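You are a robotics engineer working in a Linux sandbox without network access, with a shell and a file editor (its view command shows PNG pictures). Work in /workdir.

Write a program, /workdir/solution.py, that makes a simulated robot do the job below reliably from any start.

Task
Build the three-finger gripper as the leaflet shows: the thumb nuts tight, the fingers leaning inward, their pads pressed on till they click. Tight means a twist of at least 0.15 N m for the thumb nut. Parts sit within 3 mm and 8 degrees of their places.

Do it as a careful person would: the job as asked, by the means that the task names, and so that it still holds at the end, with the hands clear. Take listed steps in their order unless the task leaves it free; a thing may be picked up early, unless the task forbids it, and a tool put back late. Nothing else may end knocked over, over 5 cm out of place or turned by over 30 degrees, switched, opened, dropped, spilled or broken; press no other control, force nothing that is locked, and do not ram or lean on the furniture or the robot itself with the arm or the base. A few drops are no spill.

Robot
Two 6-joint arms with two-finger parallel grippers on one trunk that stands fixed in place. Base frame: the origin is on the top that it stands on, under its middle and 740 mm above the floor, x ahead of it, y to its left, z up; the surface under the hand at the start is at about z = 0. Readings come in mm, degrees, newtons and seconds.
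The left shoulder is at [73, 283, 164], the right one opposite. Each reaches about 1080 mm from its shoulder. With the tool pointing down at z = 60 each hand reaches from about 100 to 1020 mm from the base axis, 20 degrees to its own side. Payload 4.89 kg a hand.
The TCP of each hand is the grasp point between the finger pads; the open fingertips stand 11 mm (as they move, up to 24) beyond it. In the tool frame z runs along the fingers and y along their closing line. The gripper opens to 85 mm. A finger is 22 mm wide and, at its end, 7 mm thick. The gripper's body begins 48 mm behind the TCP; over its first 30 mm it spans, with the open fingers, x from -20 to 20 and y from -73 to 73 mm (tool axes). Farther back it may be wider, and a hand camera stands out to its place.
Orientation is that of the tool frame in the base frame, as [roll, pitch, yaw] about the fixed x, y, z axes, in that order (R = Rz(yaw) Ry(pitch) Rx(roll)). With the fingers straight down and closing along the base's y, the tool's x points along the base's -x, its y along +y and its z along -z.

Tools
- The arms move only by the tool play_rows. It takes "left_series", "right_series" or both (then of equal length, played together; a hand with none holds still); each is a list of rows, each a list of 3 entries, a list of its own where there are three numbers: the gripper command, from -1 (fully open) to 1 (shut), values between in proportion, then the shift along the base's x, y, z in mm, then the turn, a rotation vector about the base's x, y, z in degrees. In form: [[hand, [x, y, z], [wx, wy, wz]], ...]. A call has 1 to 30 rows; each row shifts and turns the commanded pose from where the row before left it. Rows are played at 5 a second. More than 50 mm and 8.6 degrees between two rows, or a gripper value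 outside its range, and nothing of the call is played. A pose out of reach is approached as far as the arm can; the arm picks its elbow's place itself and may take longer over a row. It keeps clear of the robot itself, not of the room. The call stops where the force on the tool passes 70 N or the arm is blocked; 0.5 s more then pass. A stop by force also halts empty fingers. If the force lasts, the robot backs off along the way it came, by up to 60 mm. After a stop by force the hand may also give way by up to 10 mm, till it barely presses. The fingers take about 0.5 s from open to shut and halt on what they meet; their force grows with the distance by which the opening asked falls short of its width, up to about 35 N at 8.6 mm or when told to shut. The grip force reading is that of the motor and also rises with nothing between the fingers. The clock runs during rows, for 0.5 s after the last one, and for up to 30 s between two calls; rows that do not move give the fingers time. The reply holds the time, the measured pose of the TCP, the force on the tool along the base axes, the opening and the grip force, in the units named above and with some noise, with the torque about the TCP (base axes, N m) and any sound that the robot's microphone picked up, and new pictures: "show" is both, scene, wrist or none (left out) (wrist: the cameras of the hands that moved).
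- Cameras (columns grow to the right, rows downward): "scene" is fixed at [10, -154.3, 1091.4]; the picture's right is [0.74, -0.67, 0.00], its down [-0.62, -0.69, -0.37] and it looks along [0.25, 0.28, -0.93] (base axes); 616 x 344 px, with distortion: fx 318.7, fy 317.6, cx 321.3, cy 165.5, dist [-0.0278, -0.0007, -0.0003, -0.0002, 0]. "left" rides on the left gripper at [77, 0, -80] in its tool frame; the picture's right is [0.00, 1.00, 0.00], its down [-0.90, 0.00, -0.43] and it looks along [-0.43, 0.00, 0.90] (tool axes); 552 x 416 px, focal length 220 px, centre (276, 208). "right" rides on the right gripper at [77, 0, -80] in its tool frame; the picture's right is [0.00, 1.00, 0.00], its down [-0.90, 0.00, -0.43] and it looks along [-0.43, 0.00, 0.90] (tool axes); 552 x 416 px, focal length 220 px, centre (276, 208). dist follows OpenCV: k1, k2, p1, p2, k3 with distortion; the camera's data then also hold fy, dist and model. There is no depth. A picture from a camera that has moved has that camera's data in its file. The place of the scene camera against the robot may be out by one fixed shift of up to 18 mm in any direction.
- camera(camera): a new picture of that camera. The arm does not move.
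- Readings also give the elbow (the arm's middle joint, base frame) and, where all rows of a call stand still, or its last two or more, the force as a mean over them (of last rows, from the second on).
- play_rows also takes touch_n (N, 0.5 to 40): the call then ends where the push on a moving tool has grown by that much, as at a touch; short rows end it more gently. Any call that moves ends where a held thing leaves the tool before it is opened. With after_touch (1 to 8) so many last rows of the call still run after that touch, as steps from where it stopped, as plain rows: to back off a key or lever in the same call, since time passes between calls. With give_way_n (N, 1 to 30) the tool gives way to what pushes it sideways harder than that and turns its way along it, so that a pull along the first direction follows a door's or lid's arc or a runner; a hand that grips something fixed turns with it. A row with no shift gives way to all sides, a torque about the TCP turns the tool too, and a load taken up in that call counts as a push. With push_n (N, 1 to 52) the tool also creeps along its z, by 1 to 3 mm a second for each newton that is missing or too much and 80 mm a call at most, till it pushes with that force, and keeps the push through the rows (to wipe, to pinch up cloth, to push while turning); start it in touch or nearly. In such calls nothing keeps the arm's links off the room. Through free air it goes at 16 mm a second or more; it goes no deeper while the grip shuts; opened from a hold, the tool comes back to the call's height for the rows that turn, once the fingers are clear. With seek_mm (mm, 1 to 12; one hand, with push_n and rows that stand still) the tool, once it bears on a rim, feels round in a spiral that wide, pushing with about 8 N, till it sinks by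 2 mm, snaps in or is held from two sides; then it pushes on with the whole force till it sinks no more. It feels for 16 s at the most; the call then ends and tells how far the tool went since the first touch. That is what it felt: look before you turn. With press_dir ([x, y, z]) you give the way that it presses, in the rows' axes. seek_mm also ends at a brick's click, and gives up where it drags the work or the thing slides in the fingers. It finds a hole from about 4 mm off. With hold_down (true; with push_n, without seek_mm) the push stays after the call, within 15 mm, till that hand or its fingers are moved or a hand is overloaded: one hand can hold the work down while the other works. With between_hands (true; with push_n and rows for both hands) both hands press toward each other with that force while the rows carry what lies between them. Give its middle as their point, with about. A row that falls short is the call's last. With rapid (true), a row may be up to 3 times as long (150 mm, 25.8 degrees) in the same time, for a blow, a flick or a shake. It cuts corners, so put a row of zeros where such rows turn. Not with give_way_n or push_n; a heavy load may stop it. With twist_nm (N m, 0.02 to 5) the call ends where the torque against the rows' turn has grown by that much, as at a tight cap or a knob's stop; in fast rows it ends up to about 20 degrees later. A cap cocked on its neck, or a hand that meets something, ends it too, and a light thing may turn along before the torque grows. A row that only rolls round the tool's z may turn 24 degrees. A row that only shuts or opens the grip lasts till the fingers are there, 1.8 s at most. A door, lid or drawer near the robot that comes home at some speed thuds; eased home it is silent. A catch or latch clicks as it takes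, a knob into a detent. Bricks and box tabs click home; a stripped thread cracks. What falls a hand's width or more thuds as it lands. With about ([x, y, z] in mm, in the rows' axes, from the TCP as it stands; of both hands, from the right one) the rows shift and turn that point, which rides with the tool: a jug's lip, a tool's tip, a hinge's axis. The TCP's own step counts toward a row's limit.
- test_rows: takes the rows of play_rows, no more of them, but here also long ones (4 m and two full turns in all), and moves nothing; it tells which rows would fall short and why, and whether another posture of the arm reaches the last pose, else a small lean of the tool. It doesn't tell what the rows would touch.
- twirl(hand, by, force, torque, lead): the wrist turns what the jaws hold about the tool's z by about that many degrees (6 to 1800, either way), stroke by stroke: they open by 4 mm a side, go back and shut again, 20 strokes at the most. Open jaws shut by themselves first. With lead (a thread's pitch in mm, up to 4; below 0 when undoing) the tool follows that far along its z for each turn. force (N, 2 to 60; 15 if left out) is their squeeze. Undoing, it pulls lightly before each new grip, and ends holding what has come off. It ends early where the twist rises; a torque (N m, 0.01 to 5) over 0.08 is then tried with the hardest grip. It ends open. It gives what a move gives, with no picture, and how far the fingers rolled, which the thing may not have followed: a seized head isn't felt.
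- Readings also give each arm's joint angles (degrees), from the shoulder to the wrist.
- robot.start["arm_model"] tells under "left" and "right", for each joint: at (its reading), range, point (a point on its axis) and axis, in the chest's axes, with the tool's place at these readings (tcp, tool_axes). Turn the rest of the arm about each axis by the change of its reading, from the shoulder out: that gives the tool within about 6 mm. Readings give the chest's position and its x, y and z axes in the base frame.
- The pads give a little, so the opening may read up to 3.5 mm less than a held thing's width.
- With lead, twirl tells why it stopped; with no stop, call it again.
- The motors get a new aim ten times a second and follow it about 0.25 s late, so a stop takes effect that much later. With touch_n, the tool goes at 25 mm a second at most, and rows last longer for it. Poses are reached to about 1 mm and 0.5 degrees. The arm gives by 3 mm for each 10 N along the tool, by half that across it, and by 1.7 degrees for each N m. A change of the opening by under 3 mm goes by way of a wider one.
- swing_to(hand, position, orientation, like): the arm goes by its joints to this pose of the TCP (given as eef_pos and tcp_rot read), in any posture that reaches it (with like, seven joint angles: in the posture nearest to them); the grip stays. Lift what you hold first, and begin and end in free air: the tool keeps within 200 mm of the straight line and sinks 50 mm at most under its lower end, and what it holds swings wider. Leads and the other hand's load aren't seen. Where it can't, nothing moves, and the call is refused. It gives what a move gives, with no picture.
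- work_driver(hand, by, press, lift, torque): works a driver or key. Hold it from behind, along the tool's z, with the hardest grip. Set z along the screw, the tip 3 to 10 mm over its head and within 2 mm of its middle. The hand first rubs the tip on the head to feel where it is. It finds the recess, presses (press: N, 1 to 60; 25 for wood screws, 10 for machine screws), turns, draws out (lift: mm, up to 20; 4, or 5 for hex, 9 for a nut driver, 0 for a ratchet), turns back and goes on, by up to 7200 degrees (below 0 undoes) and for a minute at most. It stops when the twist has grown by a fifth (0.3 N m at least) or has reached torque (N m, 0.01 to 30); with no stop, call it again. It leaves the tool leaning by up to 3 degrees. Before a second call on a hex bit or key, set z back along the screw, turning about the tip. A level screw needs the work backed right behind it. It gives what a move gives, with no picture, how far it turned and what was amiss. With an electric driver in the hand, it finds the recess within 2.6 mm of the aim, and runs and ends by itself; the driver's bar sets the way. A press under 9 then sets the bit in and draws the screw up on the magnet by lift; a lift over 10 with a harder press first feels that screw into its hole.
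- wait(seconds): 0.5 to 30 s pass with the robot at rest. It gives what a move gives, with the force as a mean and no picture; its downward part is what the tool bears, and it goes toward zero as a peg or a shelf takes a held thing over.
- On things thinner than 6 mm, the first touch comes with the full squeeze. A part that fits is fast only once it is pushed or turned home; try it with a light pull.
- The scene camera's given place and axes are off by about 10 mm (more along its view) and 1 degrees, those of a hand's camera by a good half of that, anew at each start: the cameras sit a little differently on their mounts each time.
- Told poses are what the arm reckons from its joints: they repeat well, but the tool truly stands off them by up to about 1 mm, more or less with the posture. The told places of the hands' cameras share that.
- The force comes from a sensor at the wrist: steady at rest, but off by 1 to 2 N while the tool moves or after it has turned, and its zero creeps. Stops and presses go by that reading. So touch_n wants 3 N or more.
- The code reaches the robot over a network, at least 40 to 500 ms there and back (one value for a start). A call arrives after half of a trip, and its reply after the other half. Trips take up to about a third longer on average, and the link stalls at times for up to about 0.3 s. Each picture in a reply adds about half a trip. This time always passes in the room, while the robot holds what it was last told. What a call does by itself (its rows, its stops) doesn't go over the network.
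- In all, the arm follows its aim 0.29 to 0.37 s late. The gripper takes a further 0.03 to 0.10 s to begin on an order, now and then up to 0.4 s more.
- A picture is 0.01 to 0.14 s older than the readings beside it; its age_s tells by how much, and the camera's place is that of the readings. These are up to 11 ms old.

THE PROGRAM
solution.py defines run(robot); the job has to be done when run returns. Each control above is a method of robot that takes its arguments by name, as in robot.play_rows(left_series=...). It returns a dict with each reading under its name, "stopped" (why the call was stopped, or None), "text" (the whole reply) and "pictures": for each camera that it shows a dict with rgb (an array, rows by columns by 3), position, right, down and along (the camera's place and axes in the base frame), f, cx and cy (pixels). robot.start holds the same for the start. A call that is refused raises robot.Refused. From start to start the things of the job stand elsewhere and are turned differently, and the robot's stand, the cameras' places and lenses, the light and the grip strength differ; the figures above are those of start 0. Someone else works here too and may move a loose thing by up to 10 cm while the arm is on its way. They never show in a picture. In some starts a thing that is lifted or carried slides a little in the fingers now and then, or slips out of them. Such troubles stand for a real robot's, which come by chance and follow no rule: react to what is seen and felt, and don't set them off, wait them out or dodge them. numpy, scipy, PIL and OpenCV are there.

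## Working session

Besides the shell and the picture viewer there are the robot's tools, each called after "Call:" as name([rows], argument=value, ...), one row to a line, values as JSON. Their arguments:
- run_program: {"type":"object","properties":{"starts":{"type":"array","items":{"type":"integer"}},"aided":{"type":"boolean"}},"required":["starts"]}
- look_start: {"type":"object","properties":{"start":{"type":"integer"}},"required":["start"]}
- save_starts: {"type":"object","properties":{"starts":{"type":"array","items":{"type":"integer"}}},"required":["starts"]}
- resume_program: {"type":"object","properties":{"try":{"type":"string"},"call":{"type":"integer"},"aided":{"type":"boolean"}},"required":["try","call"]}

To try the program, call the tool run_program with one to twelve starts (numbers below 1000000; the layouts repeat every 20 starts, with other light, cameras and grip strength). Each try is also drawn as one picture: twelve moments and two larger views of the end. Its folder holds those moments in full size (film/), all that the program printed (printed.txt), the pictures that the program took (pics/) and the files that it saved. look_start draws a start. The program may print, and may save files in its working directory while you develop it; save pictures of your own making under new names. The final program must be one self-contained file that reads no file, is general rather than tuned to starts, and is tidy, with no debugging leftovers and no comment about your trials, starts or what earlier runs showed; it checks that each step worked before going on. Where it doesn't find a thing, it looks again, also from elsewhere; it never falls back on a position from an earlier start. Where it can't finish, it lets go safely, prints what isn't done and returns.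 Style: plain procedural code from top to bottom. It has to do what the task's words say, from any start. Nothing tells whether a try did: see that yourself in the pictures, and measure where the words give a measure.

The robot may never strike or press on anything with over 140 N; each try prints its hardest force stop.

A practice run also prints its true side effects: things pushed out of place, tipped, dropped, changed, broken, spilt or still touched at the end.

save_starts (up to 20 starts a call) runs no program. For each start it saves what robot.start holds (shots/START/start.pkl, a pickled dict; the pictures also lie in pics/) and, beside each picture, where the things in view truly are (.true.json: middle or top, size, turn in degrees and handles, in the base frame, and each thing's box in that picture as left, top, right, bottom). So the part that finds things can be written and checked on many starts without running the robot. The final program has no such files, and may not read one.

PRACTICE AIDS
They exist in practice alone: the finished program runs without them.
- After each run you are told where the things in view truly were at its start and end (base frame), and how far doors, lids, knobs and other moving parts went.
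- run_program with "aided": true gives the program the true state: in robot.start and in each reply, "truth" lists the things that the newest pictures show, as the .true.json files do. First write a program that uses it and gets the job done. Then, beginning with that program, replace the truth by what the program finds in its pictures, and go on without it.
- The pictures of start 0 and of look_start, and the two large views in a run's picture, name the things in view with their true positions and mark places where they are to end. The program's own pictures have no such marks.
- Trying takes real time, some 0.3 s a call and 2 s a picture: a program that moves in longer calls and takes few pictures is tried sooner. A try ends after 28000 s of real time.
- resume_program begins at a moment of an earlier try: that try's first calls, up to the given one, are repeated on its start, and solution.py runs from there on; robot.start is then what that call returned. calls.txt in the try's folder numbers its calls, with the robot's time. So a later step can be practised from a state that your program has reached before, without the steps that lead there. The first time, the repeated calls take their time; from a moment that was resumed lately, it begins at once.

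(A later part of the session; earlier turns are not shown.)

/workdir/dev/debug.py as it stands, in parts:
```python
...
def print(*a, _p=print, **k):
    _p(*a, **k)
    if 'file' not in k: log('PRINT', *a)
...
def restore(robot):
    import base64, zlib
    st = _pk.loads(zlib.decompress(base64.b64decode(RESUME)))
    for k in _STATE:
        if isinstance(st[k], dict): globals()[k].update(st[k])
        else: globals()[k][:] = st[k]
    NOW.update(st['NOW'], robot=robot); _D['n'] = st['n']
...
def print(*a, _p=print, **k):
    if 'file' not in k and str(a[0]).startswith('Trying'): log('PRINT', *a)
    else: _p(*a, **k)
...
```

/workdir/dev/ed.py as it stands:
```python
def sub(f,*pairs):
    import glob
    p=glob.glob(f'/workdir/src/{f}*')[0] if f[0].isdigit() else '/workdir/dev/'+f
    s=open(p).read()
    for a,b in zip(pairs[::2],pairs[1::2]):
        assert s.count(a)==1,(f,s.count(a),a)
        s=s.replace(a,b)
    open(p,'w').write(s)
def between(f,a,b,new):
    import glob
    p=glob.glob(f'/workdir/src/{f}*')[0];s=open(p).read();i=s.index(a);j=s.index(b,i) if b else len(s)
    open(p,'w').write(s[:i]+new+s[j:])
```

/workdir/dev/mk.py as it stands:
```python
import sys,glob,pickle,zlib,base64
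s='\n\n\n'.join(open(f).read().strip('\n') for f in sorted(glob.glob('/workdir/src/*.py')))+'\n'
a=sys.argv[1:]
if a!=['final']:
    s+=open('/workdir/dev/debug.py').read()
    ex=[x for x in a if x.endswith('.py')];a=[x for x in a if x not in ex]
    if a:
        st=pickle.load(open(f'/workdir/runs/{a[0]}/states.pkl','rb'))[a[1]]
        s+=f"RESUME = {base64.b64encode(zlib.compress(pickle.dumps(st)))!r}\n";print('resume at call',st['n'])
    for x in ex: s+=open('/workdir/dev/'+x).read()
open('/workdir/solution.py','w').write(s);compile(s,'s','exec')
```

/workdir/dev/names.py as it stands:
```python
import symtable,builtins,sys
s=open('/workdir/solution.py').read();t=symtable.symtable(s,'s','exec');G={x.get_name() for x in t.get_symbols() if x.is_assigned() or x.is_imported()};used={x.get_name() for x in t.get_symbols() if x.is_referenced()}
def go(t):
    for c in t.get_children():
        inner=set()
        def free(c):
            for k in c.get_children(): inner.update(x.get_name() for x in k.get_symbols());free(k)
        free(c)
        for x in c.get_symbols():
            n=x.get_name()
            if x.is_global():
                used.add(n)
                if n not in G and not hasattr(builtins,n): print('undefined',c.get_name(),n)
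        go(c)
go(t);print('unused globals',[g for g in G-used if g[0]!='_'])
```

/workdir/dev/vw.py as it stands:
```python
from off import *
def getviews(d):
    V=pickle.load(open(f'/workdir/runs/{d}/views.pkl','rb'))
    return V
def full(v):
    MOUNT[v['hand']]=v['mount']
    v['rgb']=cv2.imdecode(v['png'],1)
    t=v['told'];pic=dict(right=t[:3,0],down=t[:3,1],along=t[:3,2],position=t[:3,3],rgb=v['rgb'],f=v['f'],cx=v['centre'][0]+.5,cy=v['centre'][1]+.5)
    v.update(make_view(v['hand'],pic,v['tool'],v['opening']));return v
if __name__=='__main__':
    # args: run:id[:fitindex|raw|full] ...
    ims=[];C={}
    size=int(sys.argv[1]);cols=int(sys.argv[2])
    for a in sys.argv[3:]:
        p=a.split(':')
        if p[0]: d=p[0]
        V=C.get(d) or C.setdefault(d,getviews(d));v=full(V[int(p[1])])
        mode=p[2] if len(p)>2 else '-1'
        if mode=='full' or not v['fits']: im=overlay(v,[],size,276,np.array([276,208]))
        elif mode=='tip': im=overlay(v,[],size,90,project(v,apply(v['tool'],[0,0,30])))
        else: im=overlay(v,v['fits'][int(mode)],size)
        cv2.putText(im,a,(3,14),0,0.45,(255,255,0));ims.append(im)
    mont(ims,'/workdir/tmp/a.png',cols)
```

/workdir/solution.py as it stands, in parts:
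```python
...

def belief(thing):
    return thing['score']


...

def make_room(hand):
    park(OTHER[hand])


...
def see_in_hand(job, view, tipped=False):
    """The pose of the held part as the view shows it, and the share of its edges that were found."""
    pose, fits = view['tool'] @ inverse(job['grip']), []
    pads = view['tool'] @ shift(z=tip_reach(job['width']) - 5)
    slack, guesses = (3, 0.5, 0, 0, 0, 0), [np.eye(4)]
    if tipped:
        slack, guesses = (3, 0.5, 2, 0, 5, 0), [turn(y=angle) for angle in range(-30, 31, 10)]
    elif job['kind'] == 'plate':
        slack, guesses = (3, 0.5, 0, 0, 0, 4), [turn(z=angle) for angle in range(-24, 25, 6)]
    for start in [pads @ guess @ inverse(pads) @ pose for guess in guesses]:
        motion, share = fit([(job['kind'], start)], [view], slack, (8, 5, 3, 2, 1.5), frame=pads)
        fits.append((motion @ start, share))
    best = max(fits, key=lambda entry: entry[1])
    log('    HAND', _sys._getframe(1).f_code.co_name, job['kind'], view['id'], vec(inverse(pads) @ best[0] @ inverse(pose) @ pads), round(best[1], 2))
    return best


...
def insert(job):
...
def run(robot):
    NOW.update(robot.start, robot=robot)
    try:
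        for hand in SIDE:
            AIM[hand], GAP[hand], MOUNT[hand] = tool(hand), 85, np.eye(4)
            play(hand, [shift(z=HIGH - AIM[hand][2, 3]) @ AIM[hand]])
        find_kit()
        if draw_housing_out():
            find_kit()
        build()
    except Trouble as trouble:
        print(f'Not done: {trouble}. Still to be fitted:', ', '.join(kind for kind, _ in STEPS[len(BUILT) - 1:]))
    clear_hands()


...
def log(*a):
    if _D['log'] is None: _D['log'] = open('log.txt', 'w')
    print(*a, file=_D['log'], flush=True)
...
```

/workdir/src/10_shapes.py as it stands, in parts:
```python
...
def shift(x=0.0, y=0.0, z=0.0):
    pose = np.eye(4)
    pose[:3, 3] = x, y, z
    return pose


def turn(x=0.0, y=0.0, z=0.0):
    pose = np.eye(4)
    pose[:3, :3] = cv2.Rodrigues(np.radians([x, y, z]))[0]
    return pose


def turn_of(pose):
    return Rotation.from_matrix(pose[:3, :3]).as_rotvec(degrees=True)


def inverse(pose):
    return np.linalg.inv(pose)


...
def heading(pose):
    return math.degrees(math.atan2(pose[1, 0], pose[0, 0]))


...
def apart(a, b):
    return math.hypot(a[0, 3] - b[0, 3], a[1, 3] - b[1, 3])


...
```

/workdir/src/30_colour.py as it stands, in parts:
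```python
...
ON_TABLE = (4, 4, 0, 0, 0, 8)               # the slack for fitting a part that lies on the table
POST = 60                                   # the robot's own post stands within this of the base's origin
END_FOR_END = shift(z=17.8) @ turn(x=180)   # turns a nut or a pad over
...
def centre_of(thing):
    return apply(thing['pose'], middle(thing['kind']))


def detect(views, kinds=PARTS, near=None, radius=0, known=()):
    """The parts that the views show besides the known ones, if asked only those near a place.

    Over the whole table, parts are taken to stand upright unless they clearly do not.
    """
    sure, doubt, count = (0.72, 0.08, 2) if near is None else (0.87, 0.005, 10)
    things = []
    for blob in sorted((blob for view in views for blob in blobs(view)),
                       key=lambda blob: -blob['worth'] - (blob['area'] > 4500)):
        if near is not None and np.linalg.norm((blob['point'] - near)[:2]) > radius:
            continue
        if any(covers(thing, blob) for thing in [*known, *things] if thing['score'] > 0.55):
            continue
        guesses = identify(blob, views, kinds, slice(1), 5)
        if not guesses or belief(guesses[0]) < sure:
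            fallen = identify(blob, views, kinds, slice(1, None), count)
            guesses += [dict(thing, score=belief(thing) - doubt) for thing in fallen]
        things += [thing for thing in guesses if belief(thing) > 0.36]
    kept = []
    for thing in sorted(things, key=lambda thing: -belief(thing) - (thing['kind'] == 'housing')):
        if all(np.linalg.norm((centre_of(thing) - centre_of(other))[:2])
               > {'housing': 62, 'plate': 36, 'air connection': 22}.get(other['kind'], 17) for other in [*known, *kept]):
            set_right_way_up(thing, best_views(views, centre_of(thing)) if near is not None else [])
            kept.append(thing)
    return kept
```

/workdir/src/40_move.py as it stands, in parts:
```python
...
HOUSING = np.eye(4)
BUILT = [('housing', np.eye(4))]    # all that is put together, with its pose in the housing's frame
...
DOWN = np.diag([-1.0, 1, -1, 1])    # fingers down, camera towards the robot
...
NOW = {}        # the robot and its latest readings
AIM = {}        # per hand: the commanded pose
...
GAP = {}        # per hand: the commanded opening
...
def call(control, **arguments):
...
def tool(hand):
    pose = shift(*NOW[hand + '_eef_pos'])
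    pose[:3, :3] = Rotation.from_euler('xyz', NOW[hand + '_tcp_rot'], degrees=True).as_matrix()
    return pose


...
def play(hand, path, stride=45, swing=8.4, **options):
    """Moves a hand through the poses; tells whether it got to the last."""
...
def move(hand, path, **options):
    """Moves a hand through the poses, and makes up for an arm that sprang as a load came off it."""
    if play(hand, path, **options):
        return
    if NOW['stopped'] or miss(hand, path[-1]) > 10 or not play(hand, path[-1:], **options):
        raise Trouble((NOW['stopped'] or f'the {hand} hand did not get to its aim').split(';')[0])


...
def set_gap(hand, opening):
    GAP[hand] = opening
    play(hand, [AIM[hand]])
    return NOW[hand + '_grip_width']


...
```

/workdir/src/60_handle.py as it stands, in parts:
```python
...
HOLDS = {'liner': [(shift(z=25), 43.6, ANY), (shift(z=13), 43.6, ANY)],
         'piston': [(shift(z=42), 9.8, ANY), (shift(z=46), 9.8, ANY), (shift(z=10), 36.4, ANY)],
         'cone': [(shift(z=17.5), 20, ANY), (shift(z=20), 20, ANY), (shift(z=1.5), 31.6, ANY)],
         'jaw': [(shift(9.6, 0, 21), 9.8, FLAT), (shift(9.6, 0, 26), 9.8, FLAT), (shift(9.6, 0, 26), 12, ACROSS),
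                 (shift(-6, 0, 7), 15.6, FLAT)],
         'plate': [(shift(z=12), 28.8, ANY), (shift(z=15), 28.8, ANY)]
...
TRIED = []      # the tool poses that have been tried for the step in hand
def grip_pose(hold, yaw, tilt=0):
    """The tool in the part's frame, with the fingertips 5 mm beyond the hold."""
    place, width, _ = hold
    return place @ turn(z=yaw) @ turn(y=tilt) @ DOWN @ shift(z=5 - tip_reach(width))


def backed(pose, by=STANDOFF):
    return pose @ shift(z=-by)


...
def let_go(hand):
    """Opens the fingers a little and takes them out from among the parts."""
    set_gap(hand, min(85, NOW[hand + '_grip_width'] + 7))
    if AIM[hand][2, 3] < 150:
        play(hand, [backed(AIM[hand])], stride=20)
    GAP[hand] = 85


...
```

```bash
cd /workdir/dev; for d in ../runs/027*; do echo $d; grep -E "RIM|INSERT|SEEK|PRINT|HAND held|SEATED" $d/log.txt | cut -c1-90; done
```

```text
../runs/027_start12
    HAND held_pose liner 21 [-0.71  0.58 -0.   -0.    0.   -0.  ] 0.56
    HAND held_pose liner 22 [-0.72 -0.03  0.   -0.    0.    0.  ] 0.57
    INSERT liner [-0.01 -0.27  0.4  -0.3  -0.    0.01]
    SEATED liner 0.55 0.78
../runs/027_start14
PRINT Trying again: stopped in row 5 (right hand): the held thing left the tool.
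PRINT Trying again: stopped in row 9 (right hand): the held thing left the tool.
    HAND held_pose liner 31 [-0.24 -0.05  0.    0.    0.   -0.  ] 0.64
    HAND held_pose liner 32 [-0.55 -0.06  0.    0.    0.   -0.  ] 0.57
    INSERT liner [ 0.14 -0.42  0.2  -0.4  -0.2  -0.14]
    SEATED liner 0.43 0.62
../runs/027_start15
    HAND held_pose liner 21 [ 0.48  0.17  0.   -0.   -0.   -0.  ] 0.73
    HAND held_pose liner 22 [ 0.41 -0.14 -0.   -0.   -0.   -0.  ] 0.65
    INSERT liner [-0.11  0.3   0.8  -0.2   0.1   0.03]
    SEATED liner 0.31 0.73
../runs/027_start28
    HAND held_pose liner 23 [ 0.75 -0.02  0.    0.    0.   -0.  ] 0.67
    HAND held_pose liner 24 [ 0.54 -0.44  0.    0.    0.   -0.  ] 0.7
    RIM [ -0.97  -0.68 -18.2   -0.1   -0.1    0.09]
    HAND held_pose liner 25 [ 0.92 -0.11 -0.    0.    0.   -0.  ] 0.69
    INSERT liner [ 0.21 -0.54  0.1  -0.1  -0.1  -0.17]
    SEATED liner 1.2 0.6
../runs/027_start33
    HAND held_pose liner 50 [-0.61 -0.75  0.   -0.   -0.   -0.  ] 0.79
    HAND held_pose liner 51 [-0.15 -0.72 -0.    0.   -0.   -0.  ] 0.73
    RIM [ -0.    -0.35 -18.8    0.2    0.1   -0.06]
    HAND held_pose liner 52 [-0.12 -0.72 -0.    0.   -0.   -0.  ] 0.73
    RIM [ -0.12   0.16 -18.4   -0.2   -0.2   -0.19]
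    HAND held_pose liner 53 [-0.15 -1.05 -0.    0.   -0.   -0.  ] 0.74
    INSERT liner [ 0.05 -0.21  0.1   0.2   0.2  -0.04]
    SEATED liner 1.15 0.73
../runs/027_start38
PRINT Trying again: the liner is not where it was.
    HAND held_pose liner 44 [ 0.02 -0.27  0.   -0.   -0.   -0.  ] 0.69
    HAND held_pose liner 45 [-0.18 -0.   -0.   -0.    0.    0.  ] 0.63
    INSERT liner [-0.1   0.37  0.4   0.2  -0.   -0.09]
    SEATED liner 0.89 0.77
```

```bash
cd /workdir/dev && cat rad.py; ls ../runs/025_start21; cat ../runs/02[456]*/log.txt | grep -o -i -E "heard.*|sound.*" | sed 's/[0-9.]\+/N/g' | cut -c1-100 | sort | uniq -c | sort -rn | head -20; grep -h "twist_nm': 0.5" ../runs/02[45]*/log.txt | sed -E 's/.*T\[[^,]*,[^,]*, ([^]]*)\] w([0-9.]*) f([0-9.]*)(.{0,9}).*/\1\4/' | tr '\n' ' '
```

```text
from vw import *
import re
for f in [g for a in sys.argv[1:] for g in sorted(glob.glob(f'/workdir/runs/{a}*/log.txt'))]:
    d=f.split('/')[-2];V=getviews(d);O={60:'',180:'',300:''};last={}
    for l in open(f):
        m=re.search(r'fit (check_seat|take_aim) (jaw|finger|pad) 1 \[(?:\d+, )*(\d+)\]',l)
        if m:
            v=V[int(m.group(3))];k=m.group(2);H=[g for g in v['fits'] if g[0][0]=='housing'][-1][0][1]
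            P=inverse(H)@[g for g in v['fits'] if len(g)==1 and g[0][0]==k][0][0][1]
            p=apply(P,[14,0,47]) if k=='finger' else P[:3,3]
            a=min(O,key=lambda a:abs(wrap(a-math.degrees(math.atan2(p[1],p[0])))));q=apply(turn(z=-a),p)
            tag=k[0]+m.group(1)[0];s=f" {tag}{q[0]-dict(jaw=34.4,finger=30,pad=30)[k]:+.1f}"+(f",{q[1]:+.1f}" if k=='pad' else '')
            if last.get(a,('',))[0]==tag: O[a]=O[a][:-len(last[a][1])]
            O[a]+=s;last[a]=(tag,s)
    if 'pc' in O[60]: print(d[:3]+d[9:],'|'.join(O.values()))
calls.txt
film
film.png
log.txt
pics
printed.txt
solution.py
states.pkl
views.pkl
     49 heard: snap stopped in row N (right hand): TOUCH
     11 heard: snap stopped in row N (left hand): TOUCH
      1 heard: thud stopped in row N (left hand): the held thing left the tool
0.09 0.22 0.12 0.13 0.14 0.06 0.09 0.1 0.08 0.13 0.09 0.11 0.08 0.19 0.07 0.13 0.16 0.13 0.19 0.16 0.2 0.06 0.21 0.09 0.13 0.09 0.21 0.22 0.22 0.23 0.04 0.17 0.05 0.18 0.04 0.16 0.13 0.12 0.29 0.11 0.1 0.08 0.18 0.16 0.1 0.15 0.14 0.16 0.08 0.08 0.2 0.14 0.04 0.06 0.01 0.07 0.12 0.1 0.15 0.22 
```

```bash
cd /workdir/dev && grep -h -B6 "twist_nm': 0.5" ../runs/025_start33/log.txt | cut -c1-260; python3 rad.py 024 025 | cut -c1-220
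```

```text
  #715 t=1172.2 play right 2  p[427.7, -438.1, 90.9] r[-179.9, -0.1, -78.9] F[0.1, -0.1, -0.8] T[0.01, 0.0, -0.03] w20.4 f15.7
  #716 t=1175.6 play right 13 {'twist_nm': 0.35} p[427.7, -438.1, 90.1] r[-179.9, -0.1, 21.4] F[5.0, 1.2, -1.5] T[-0.44, 0.51, 0.04] w20.9 f16.7
  #717 t=1177.1 play right 2  p[427.7, -438.1, 90.1] r[-179.9, -0.1, 21.3] F[5.0, 1.0, -1.6] T[-0.4, 0.5, -0.06] w27.1 f0.0
  #718 t=1180.6 play right 13  p[427.8, -438.0, 90.8] r[-179.8, 0.0, -78.7] F[-0.3, 0.5, -0.9] T[-0.08, -0.06, 0.0] w27.1 f0.1
  #719 t=1182.0 play right 2  p[427.7, -437.9, 90.9] r[-179.8, 0.0, -78.7] F[0.4, 0.6, -0.6] T[-0.07, 0.12, 0.01] w20.9 f32.0
  #720 t=1183.4 play right 13 {'twist_nm': 0.2} p[427.7, -438.0, 90.9] r[-179.9, 0.0, -84.3] F[0.5, 0.3, -0.4] T[-0.03, 0.01, -0.15] w20.4 f31.7 stopped in row 3 (right hand): the torque grew by the amount asked
  #721 t=1187.2 play right 11 {'twist_nm': 0.5} p[427.8, -437.7, 90.8] r[-179.9, -0.2, -118.6] F[-0.1, 1.0, -0.1] T[-0.2, 0.0, 0.01] w20.9 f32.2
--
  #793 t=1312.5 play right 2  p[354.0, -415.2, 89.8] r[179.9, -0.1, -78.2] F[-0.5, 0.0, 1.1] T[0.0, -0.12, -0.01] w20.4 f15.4
  #794 t=1316.0 play right 13 {'twist_nm': 0.35} p[353.9, -415.3, 89.2] r[179.9, 0.0, 21.8] F[6.0, 1.1, -1.5] T[-0.4, 0.64, 0.03] w20.9 f16.6
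  #795 t=1317.4 play right 2  p[353.9, -415.3, 89.1] r[179.9, 0.0, 21.7] F[5.3, 1.0, -1.0] T[-0.39, 0.59, -0.06] w27.1 f0.1
  #796 t=1320.8 play right 13  p[353.9, -415.2, 89.8] r[-179.9, -0.2, -78.1] F[-0.1, 0.3, -0.1] T[-0.04, -0.01, 0.0] w27.1 f0.1
  #797 t=1322.3 play right 2  p[353.8, -415.1, 89.8] r[180.0, -0.2, -78.1] F[-1.3, 0.8, 0.4] T[-0.07, -0.03, 0.0] w20.9 f31.4
  #798 t=1324.1 play right 13 {'twist_nm': 0.2} p[353.8, -415.1, 89.8] r[180.0, -0.3, -88.2] F[1.0, 0.3, -0.4] T[0.01, 0.17, -0.18] w20.4 f31.3 stopped in row 4 (right hand): the torque grew by the amount asked
  #799 t=1328.0 play right 11 {'twist_nm': 0.5} p[354.2, -414.8, 89.9] r[179.9, 0.0, -123.0] F[0.8, -0.3, -1.2] T[-0.03, 0.06, 0.07] w20.4 f31.9
--
  #915 t=1517.3 play right 2  p[369.6, -489.7, 91.5] r[180.0, -0.2, -97.9] F[-1.0, -0.8, 1.5] T[0.11, -0.13, -0.02] w20.4 f14.8
  #916 t=1520.8 play right 13 {'twist_nm': 0.35} p[370.0, -489.4, 89.9] r[179.7, 0.0, 22.1] F[8.4, -2.3, -0.4] T[-0.5, 0.62, 0.04] w20.9 f16.5
  #917 t=1522.6 play right 2  p[370.1, -489.4, 89.9] r[179.7, 0.0, 22.0] F[5.3, 1.6, -1.7] T[-0.47, 0.6, -0.05] w27.1 f0.0
  #918 t=1526.0 play right 13  p[369.7, -488.1, 89.5] r[-179.9, -0.2, -98.0] F[0.7, 0.7, -0.5] T[-0.1, 0.12, 0.04] w27.1 f0.1
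  #919 t=1527.5 play right 2  p[369.7, -488.1, 89.7] r[180.0, 0.2, -98.0] F[-0.2, 3.1, -0.7] T[0.06, 0.12, 0.04] w20.9 f31.9
  #920 t=1529.9 play right 13 {'twist_nm': 0.2} p[369.6, -489.4, 89.8] r[179.9, 0.2, -116.8] F[0.7, 0.8, -0.6] T[-0.08, 0.19, -0.21] w20.4 f31.6 stopped in row 7 (right hand): the torque grew by the amount asked
  #921 t=1533.7 play right 11 {'twist_nm': 0.5} p[369.6, -489.5, 90.0] r[180.0, 0.2, -150.9] F[1.1, 0.1, 0.1] T[-0.12, 0.15, 0.12] w20.4 f31.3
0240  jc-0.1 jt+0.6 fc+0.3 ft+0.2 pc-1.5,+0.0| jc-3.2 jt+0.4 fc+0.4 ft+0.2 pc-1.7,-0.8| jc-0.2 jt+0.4 fc-0.6 ft-2.6 pc-4.8,+0.9
02412  jc+0.3 jt+0.4 fc-3.3 ft-2.7 pc-3.2,-0.6| jc-3.2 jt-1.5 fc+0.8 ft+0.5 pc-2.5,+0.3| jc-0.3 jt-0.7 fc+0.7 ft+0.3 pc-3.1,+0.3
02414  jc+0.5 jt+0.3 fc-0.1 ft+0.4 pc-0.2,+0.3| jc+0.5 jt+0.2 fc-2.7 ft-1.9 pc-0.7,-0.5| jc+0.3 jt-0.4 fc+0.8 ft+0.7 pc-1.4,-0.3
02415  jc-0.1 jt+0.6 fc+0.1 ft+1.2 pc-1.4,+0.5| jc-0.5 jt+0.4 fc+0.4 ft+0.6 pc-0.4,+0.4| jc+0.1 jt-0.3 fc+0.8 ft+0.7 pc-1.1,-1.2
02416  jc-0.5 jt+0.5 fc+0.3 ft+0.3 pc-2.4,+0.3| jc-2.1 jt+0.5 fc-2.9 ft-2.6 pc-0.2,-0.4| jc+0.5 jt+0.7 fc+0.4 ft+0.7 pc-0.6,+0.6
02417  jc+0.5 jt+0.3 fc+0.1 ft+1.0 pc-0.7,-0.1| jc-1.3 jt+0.7 fc+0.0 ft+0.4 pc-2.0,-0.0| jc+0.0 jt-0.0 fc+0.8 ft+0.7 pc-0.4,+0.0
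02419  jc-1.0 jt+0.3 fc-0.3 ft+0.2 pc-0.9,-0.5| jc-0.5 jt+0.8 fc+0.1 ft+0.5 pc-2.0,-0.3| jc-0.5 jt-1.2 fc+0.7 ft+0.7 pc-2.6,+0.0
0243  jc-1.1 jt+0.1 fc-0.4 ft+0.4 pc-0.7,-0.6| jc-0.3 jt+0.1 fc+0.3 ft-0.0 pc-0.1,-0.4| jc-0.9 jt-1.4 fc+0.8 ft+0.8 pc-2.2,+0.3
0247  jc-0.1 jt+0.5 fc+0.4 ft+0.9 pc-0.3,+0.5| jc+0.1 jt+0.9 fc+0.5 ft+1.0 pc-1.9,-0.2| jc-0.9 jt-1.1 fc-1.7 ft+0.7 pc-2.7,-0.7
02521  jc+0.4 jt-0.1 fc+0.7 ft+0.8 pc-2.4,+0.3| jc+0.1 jt+0.3 fc+0.0 ft+0.2 pc-2.3,+0.3| jc+0.0 jt-0.1 fc+0.3 ft+0.9 pc-2.5,-0.5
02522  jc-1.1 jt-1.6 fc+1.0 ft+1.0 pc-1.3,-0.7| jc-0.2 jt-0.6 fc+0.6 ft+0.1 pc-2.8,+0.5| jc-0.4 jt-0.9 fc+0.7 ft+0.5 pc-2.5,+0.2
02525  jc+0.2 jt-0.5 fc+0.3 ft+0.5 pc-2.6,-0.1| jc+0.3 jt-0.4 fc+0.5 ft+1.2 pc-1.6,+0.6| jc+0.5 jt+1.0 fc-0.4 ft+0.0 pc-1.7,+0.5
02526  jc+0.2 jt-0.1 fc+0.6 ft+0.1 pc+0.4,+0.2| jc+0.5 jt+0.6 fc-1.6 ft+0.2 pc-1.9,+0.4| jc-0.1 jt-0.3 fc+1.1 ft+0.8 pc-2.3,-0.2
02528  jc+0.1 jt+0.4 fc+0.2 ft+0.8 pc-0.3,-0.8| jc+0.2 jt-0.0 fc+1.1 ft+0.4 pc-2.3,-0.4| jc+0.5 jt+0.0 fc+0.2 ft+1.6 pc-0.8,-0.1
02529  jc+0.5 jt-0.4 fc-0.1 ft-0.6 pc-2.2,+0.5| jc+0.3 jt-0.3 fc+1.1 ft+0.6 pc-1.2,+0.1| jc+0.4 jt+0.2 fc+0.5 ft+0.8 pc-2.5,-0.9
02530  jc+0.2 jt+0.6 fc-0.1 ft+0.9 pc-2.5,-0.0| jc-1.0 jt-1.0 fc+1.0 ft+0.4 pc-2.0,-0.5| jc+0.1 jt-0.1 fc+0.8 ft+0.7 pc-2.1,+0.2
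02531  jc+0.0 jt-0.3 fc+1.2 ft+1.3 pc-1.1,-0.9| jc+0.5 jt+0.1 fc+1.0 ft+0.2 pc-2.5,-0.2| jc+0.3 jt+0.1 fc+0.4 ft+0.5 pc-2.4,-0.2
02533  jc+0.0 jt-0.7 fc-1.3 ft+0.2 pc+0.1,-0.5| jc-0.1 jt+0.5 fc-0.2 ft+0.2 pc-2.7,+0.1| jc+0.2 jt-0.0 fc+1.0 ft+0.4 pc-2.1,+0.1
02538  jc+0.2 jt-0.2 fc+0.6 ft+0.4 pc-0.2,+0.0| jc+0.3 jt-0.2 fc+0.4 ft+0.2 pc-2.7,+0.0| jc+0.4 jt-0.0 fc+0.1 ft+0.2 pc-2.7,-0.3
```

```bash
cd /workdir/dev && grep "====" ../runs/025_start33/log.txt | sed -n 8,11p; cat > x10.py <<'E'

def resumed(robot):
    restore(robot)
    hand='right'
    seat=HOUSING@BUILT[-1][1]
    seated=seat@grip_pose(HOLDS['nut'][0],0)
    pose=shift(*seated[:3,3])@turn(z=heading(AIM[hand]@DOWN))@DOWN
    GAP[hand]=30
    move(hand,[backed(pose)]);pose=pose@turn(z=-60);move(hand,[backed(pose)]);move(hand,[pose],touch_n=6)
    for t in (0.15,0.2,0.25,0.3,0.35,0.45):
        set_gap(hand,0);call('wait',seconds=1)
        a=tool(hand)
        play(hand,[AIM[hand]@turn(z=20)],swing=1,twist_nm=t)
        print(t,round(turn_of(inverse(a)@tool(hand))[2],1),NOW['stopped'],NOW['right_wrist_torque'])
        set_gap(hand,28);move(hand,[pose])
    let_go(hand)
E
python3 mk.py 025_start33 9nut x10.py
```

```text
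====  8nut call 639 wall 802
====  9nut call 724 wall 937
====  10nut call 802 wall 1065
====  11finger call 924 wall 1233
resume at call 724
```

Call:
resume_program(try="025_start33", call=724, aided=true)

```text
start 33: the program ran to its end; ended at 1269 s after 35 calls; force stops 0; side effects: none; picture: runs/028_start33/film.png
truly, at the start (base frame, mm): gripper housing middle [203.0, -355.0, 35.0], turned 174.0 degrees; cylinder liner middle [248.0, 299.0, 14.0], turned 151.0 degrees; piston middle [471.0, 89.0, 26.0], turned -149.0 degrees; wedge cone middle [179.0, 12.0, 12.0], turned -170.0 degrees; cover plate middle [410.0, -260.0, 10.0], turned -11.0 degrees; sliding jaw middle [384.0, 174.0, 16.0], turned 107.0 degrees; gripper finger middle [317.0, 363.0, 26.0], turned -10.0 degrees; sliding jaw middle [306.0, -2.0, 16.0], turned 111.0 degrees; gripper finger middle [190.0, 89.0, 26.0], turned 135.0 degrees; sliding jaw middle [360.0, 96.0, 16.0], turned -176.0 degrees; gripper finger middle [401.0, 445.0, 26.0], turned 28.0 degrees; thumb nut middle [474.0, -407.0, 9.0], turned 25.0 degrees; finger pad middle [397.0, 13.0, 10.0], turned 180.0 degrees; thumb nut middle [410.0, 96.0, 9.0], turned -127.0 degrees; finger pad middle [460.0, -124.0, 10.0], turned -123.0 degrees; thumb nut middle [110.0, -169.0, 9.0], turned 82.0 degrees
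truly, at the end (base frame, mm): gripper housing middle [370.0, -441.0, 35.0], turned 161.0 degrees; piston middle [384.0, -448.0, 38.0], turned 161.0 degrees; wedge cone middle [384.0, -448.0, 52.0], turned 140.0 degrees; cover plate middle [395.0, -445.0, 62.0], turned -79.0 degrees; sliding jaw middle [408.0, -474.0, 56.0], turned 40.0 degrees; gripper finger middle [317.0, 363.0, 26.0], turned -10.0 degrees; sliding jaw middle [396.0, -415.0, 56.0], turned 161.0 degrees; gripper finger middle [190.0, 89.0, 26.0], turned 135.0 degrees; sliding jaw middle [351.0, -454.0, 56.0], turned -79.0 degrees; gripper finger middle [401.0, 445.0, 26.0], turned 28.0 degrees; thumb nut middle [474.0, -407.0, 9.0], turned 25.0 degrees; finger pad middle [397.0, 13.0, 10.0], turned 180.0 degrees; thumb nut middle [428.0, -439.0, 66.0], turned 126.0 degrees; finger pad middle [460.0, -124.0, 10.0], turned -123.0 degrees; finger pad middle [317.0, -311.0, 10.0], turned -107.0 degrees; magnifying glass middle [688.0, -520.0, 9.0], turned -70.0 degrees
0.15 4.0 stopped in row 5 (right hand): the torque grew by the amount asked; the commanded pose is now the measured one [-0.05, 0.01, -0.02]
0.2 6.0 stopped in row 7 (right hand): the torque grew by the amount asked; the commanded pose is now the measured one [-0.07, 0.02, -0.02]
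0.25 8.9 stopped in row 11 (right hand): the torque grew by the amount asked; the commanded pose is now the measured one [0.0, 0.06, -0.12]
0.3 10.9 stopped in row 13 (right hand): the torque grew by the amount asked; the commanded pose is now the measured one [0.03, -0.08, -0.11]
0.35 19.3 None [-0.02, -0.23, 0.17]
0.45 19.6 None [-0.02, -0.06, 0.19]
```

```bash
cd /workdir/dev && cat > /tmp/e2.py <<'E'
import sys; sys.path.insert(0,'/workdir/dev')
from ed import *
sub('60','''    best = max(fits, key=lambda entry: entry[1])
''','''    best = max(fits, key=lambda entry: entry[1])  # log(
''','''    return best
''','''    return max(fits, key=lambda entry: entry[1])
''')
sub('40','''def make_room(hand):
''','''def make_room(hand):
    """Only one hand works at a time; the other waits at its side."""
''')
sub('30','''def belief(thing):
''','''def belief(thing):
    """How well the views bear a supposed part out."""
''')
sub('70','''    NOW.update(robot.start, robot=robot)
''','''    NOW.update(robot.start, robot=robot)
    del BUILT[1:]
''')
sub('mk.py',"if a!=['final']:","if a==['final']: s=''.join(l for l in s.splitlines(True) if not l.lstrip().startswith('log(') and '# log(' not in l)\nelse:")
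E
python3 /tmp/e2.py && python3 mk.py final && python3 names.py; awk 'length>120{print FILENAME": "FNR": "$0}' ../solution.py; grep -n "log(\|vec(\|_sys" ../solution.py; grep -n "\['score'\]" ../solution.py; wc -l ../solution.py
```

```text
unused globals ['run']
../solution.py: 556:                > {'housing': 62, 'plate': 36, 'air connection': 22}.get(other['kind'], 17) for other in [*known, *kept]):
../solution.py: 1086:             cost += 30 * sum(apart(old, pose) < 20 and np.linalg.norm(turn_of(inverse(old) @ pose)) < 25 for old in TRIED)
32:    return Rotation.from_matrix(pose[:3, :3]).as_rotvec(degrees=True)
361:    logs = np.log(cv2.GaussianBlur(view['rgb'].astype(np.float32), (0, 0), 0.7) + 12)
1008:    tipped = Rotation.from_rotvec(lot.normal(size=(count, 3)) * lot.choice([0, 0.3, 1], (count, 1)))
1009:    turns = (Rotation.from_rotvec(np.outer(lot.uniform(0, 2 * np.pi, count), [0, 0, 1])) * tipped * lying).as_matrix()
1018:        turns = Rotation.from_rotvec(0.07 * change[:, 3:]).as_matrix() @ turns[best.repeat(50)]
522:    return thing['score']
546:        if any(covers(thing, blob) for thing in [*known, *things] if thing['score'] > 0.55):
1222:    if seen['score'] < least:
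1336:        clear[cells_of(apply(thing['pose'], skin(thing['kind'])[0]))] &= thing['score'] < 0.5
1537:    return [thing for thing in LOOSE if thing['kind'] == kind and thing['score'] > 0.5]
1554:    if thing['score'] < 0.36:
1556:    thing['score'] += 0.2
1669 ../solution.py
```

```bash
cd /workdir/dev && cat > /tmp/e3.py <<'E'
import sys; sys.path.insert(0,'/workdir/dev')
from ed import *
sub('30','''        if all(np.linalg.norm((centre_of(thing) - centre_of(other))[:2])
               > {'housing': 62, 'plate': 36, 'air connection': 22}.get(other['kind'], 17) for other in [*known, *kept]):
''','''        if all(np.linalg.norm((centre_of(thing) - centre_of(other))[:2]) > BERTH.get(other['kind'], 17)
               for other in [*known, *kept]):
''','''POST = 60 ''','''BERTH = {'housing': 62, 'plate': 36, 'air connection': 22}     # no other part has its middle nearer to theirs
POST = 60 ''',"[*known, *things] if thing['score'] > 0.55","[*known, *things] if belief(thing) > 0.55")
sub('60','''            cost += 30 * sum(apart(old, pose) < 20 and np.linalg.norm(turn_of(inverse(old) @ pose)) < 25 for old in TRIED)
''','''            cost += 30 * sum(apart(old, pose) < 20 and np.linalg.norm(turn_of(inverse(old) @ pose)) < 25
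                             for old in TRIED)
''',"    if seen['score'] < least:","    if belief(seen) < least:","&= thing['score'] < 0.5","&= belief(thing) < 0.5")
sub('70',"kind and thing['score'] > 0.5]","kind and belief(thing) > 0.5]","    if thing['score'] < 0.36:","    if belief(thing) < 0.36:")
E
python3 /tmp/e3.py && python3 mk.py
```

```text
(no output)
```

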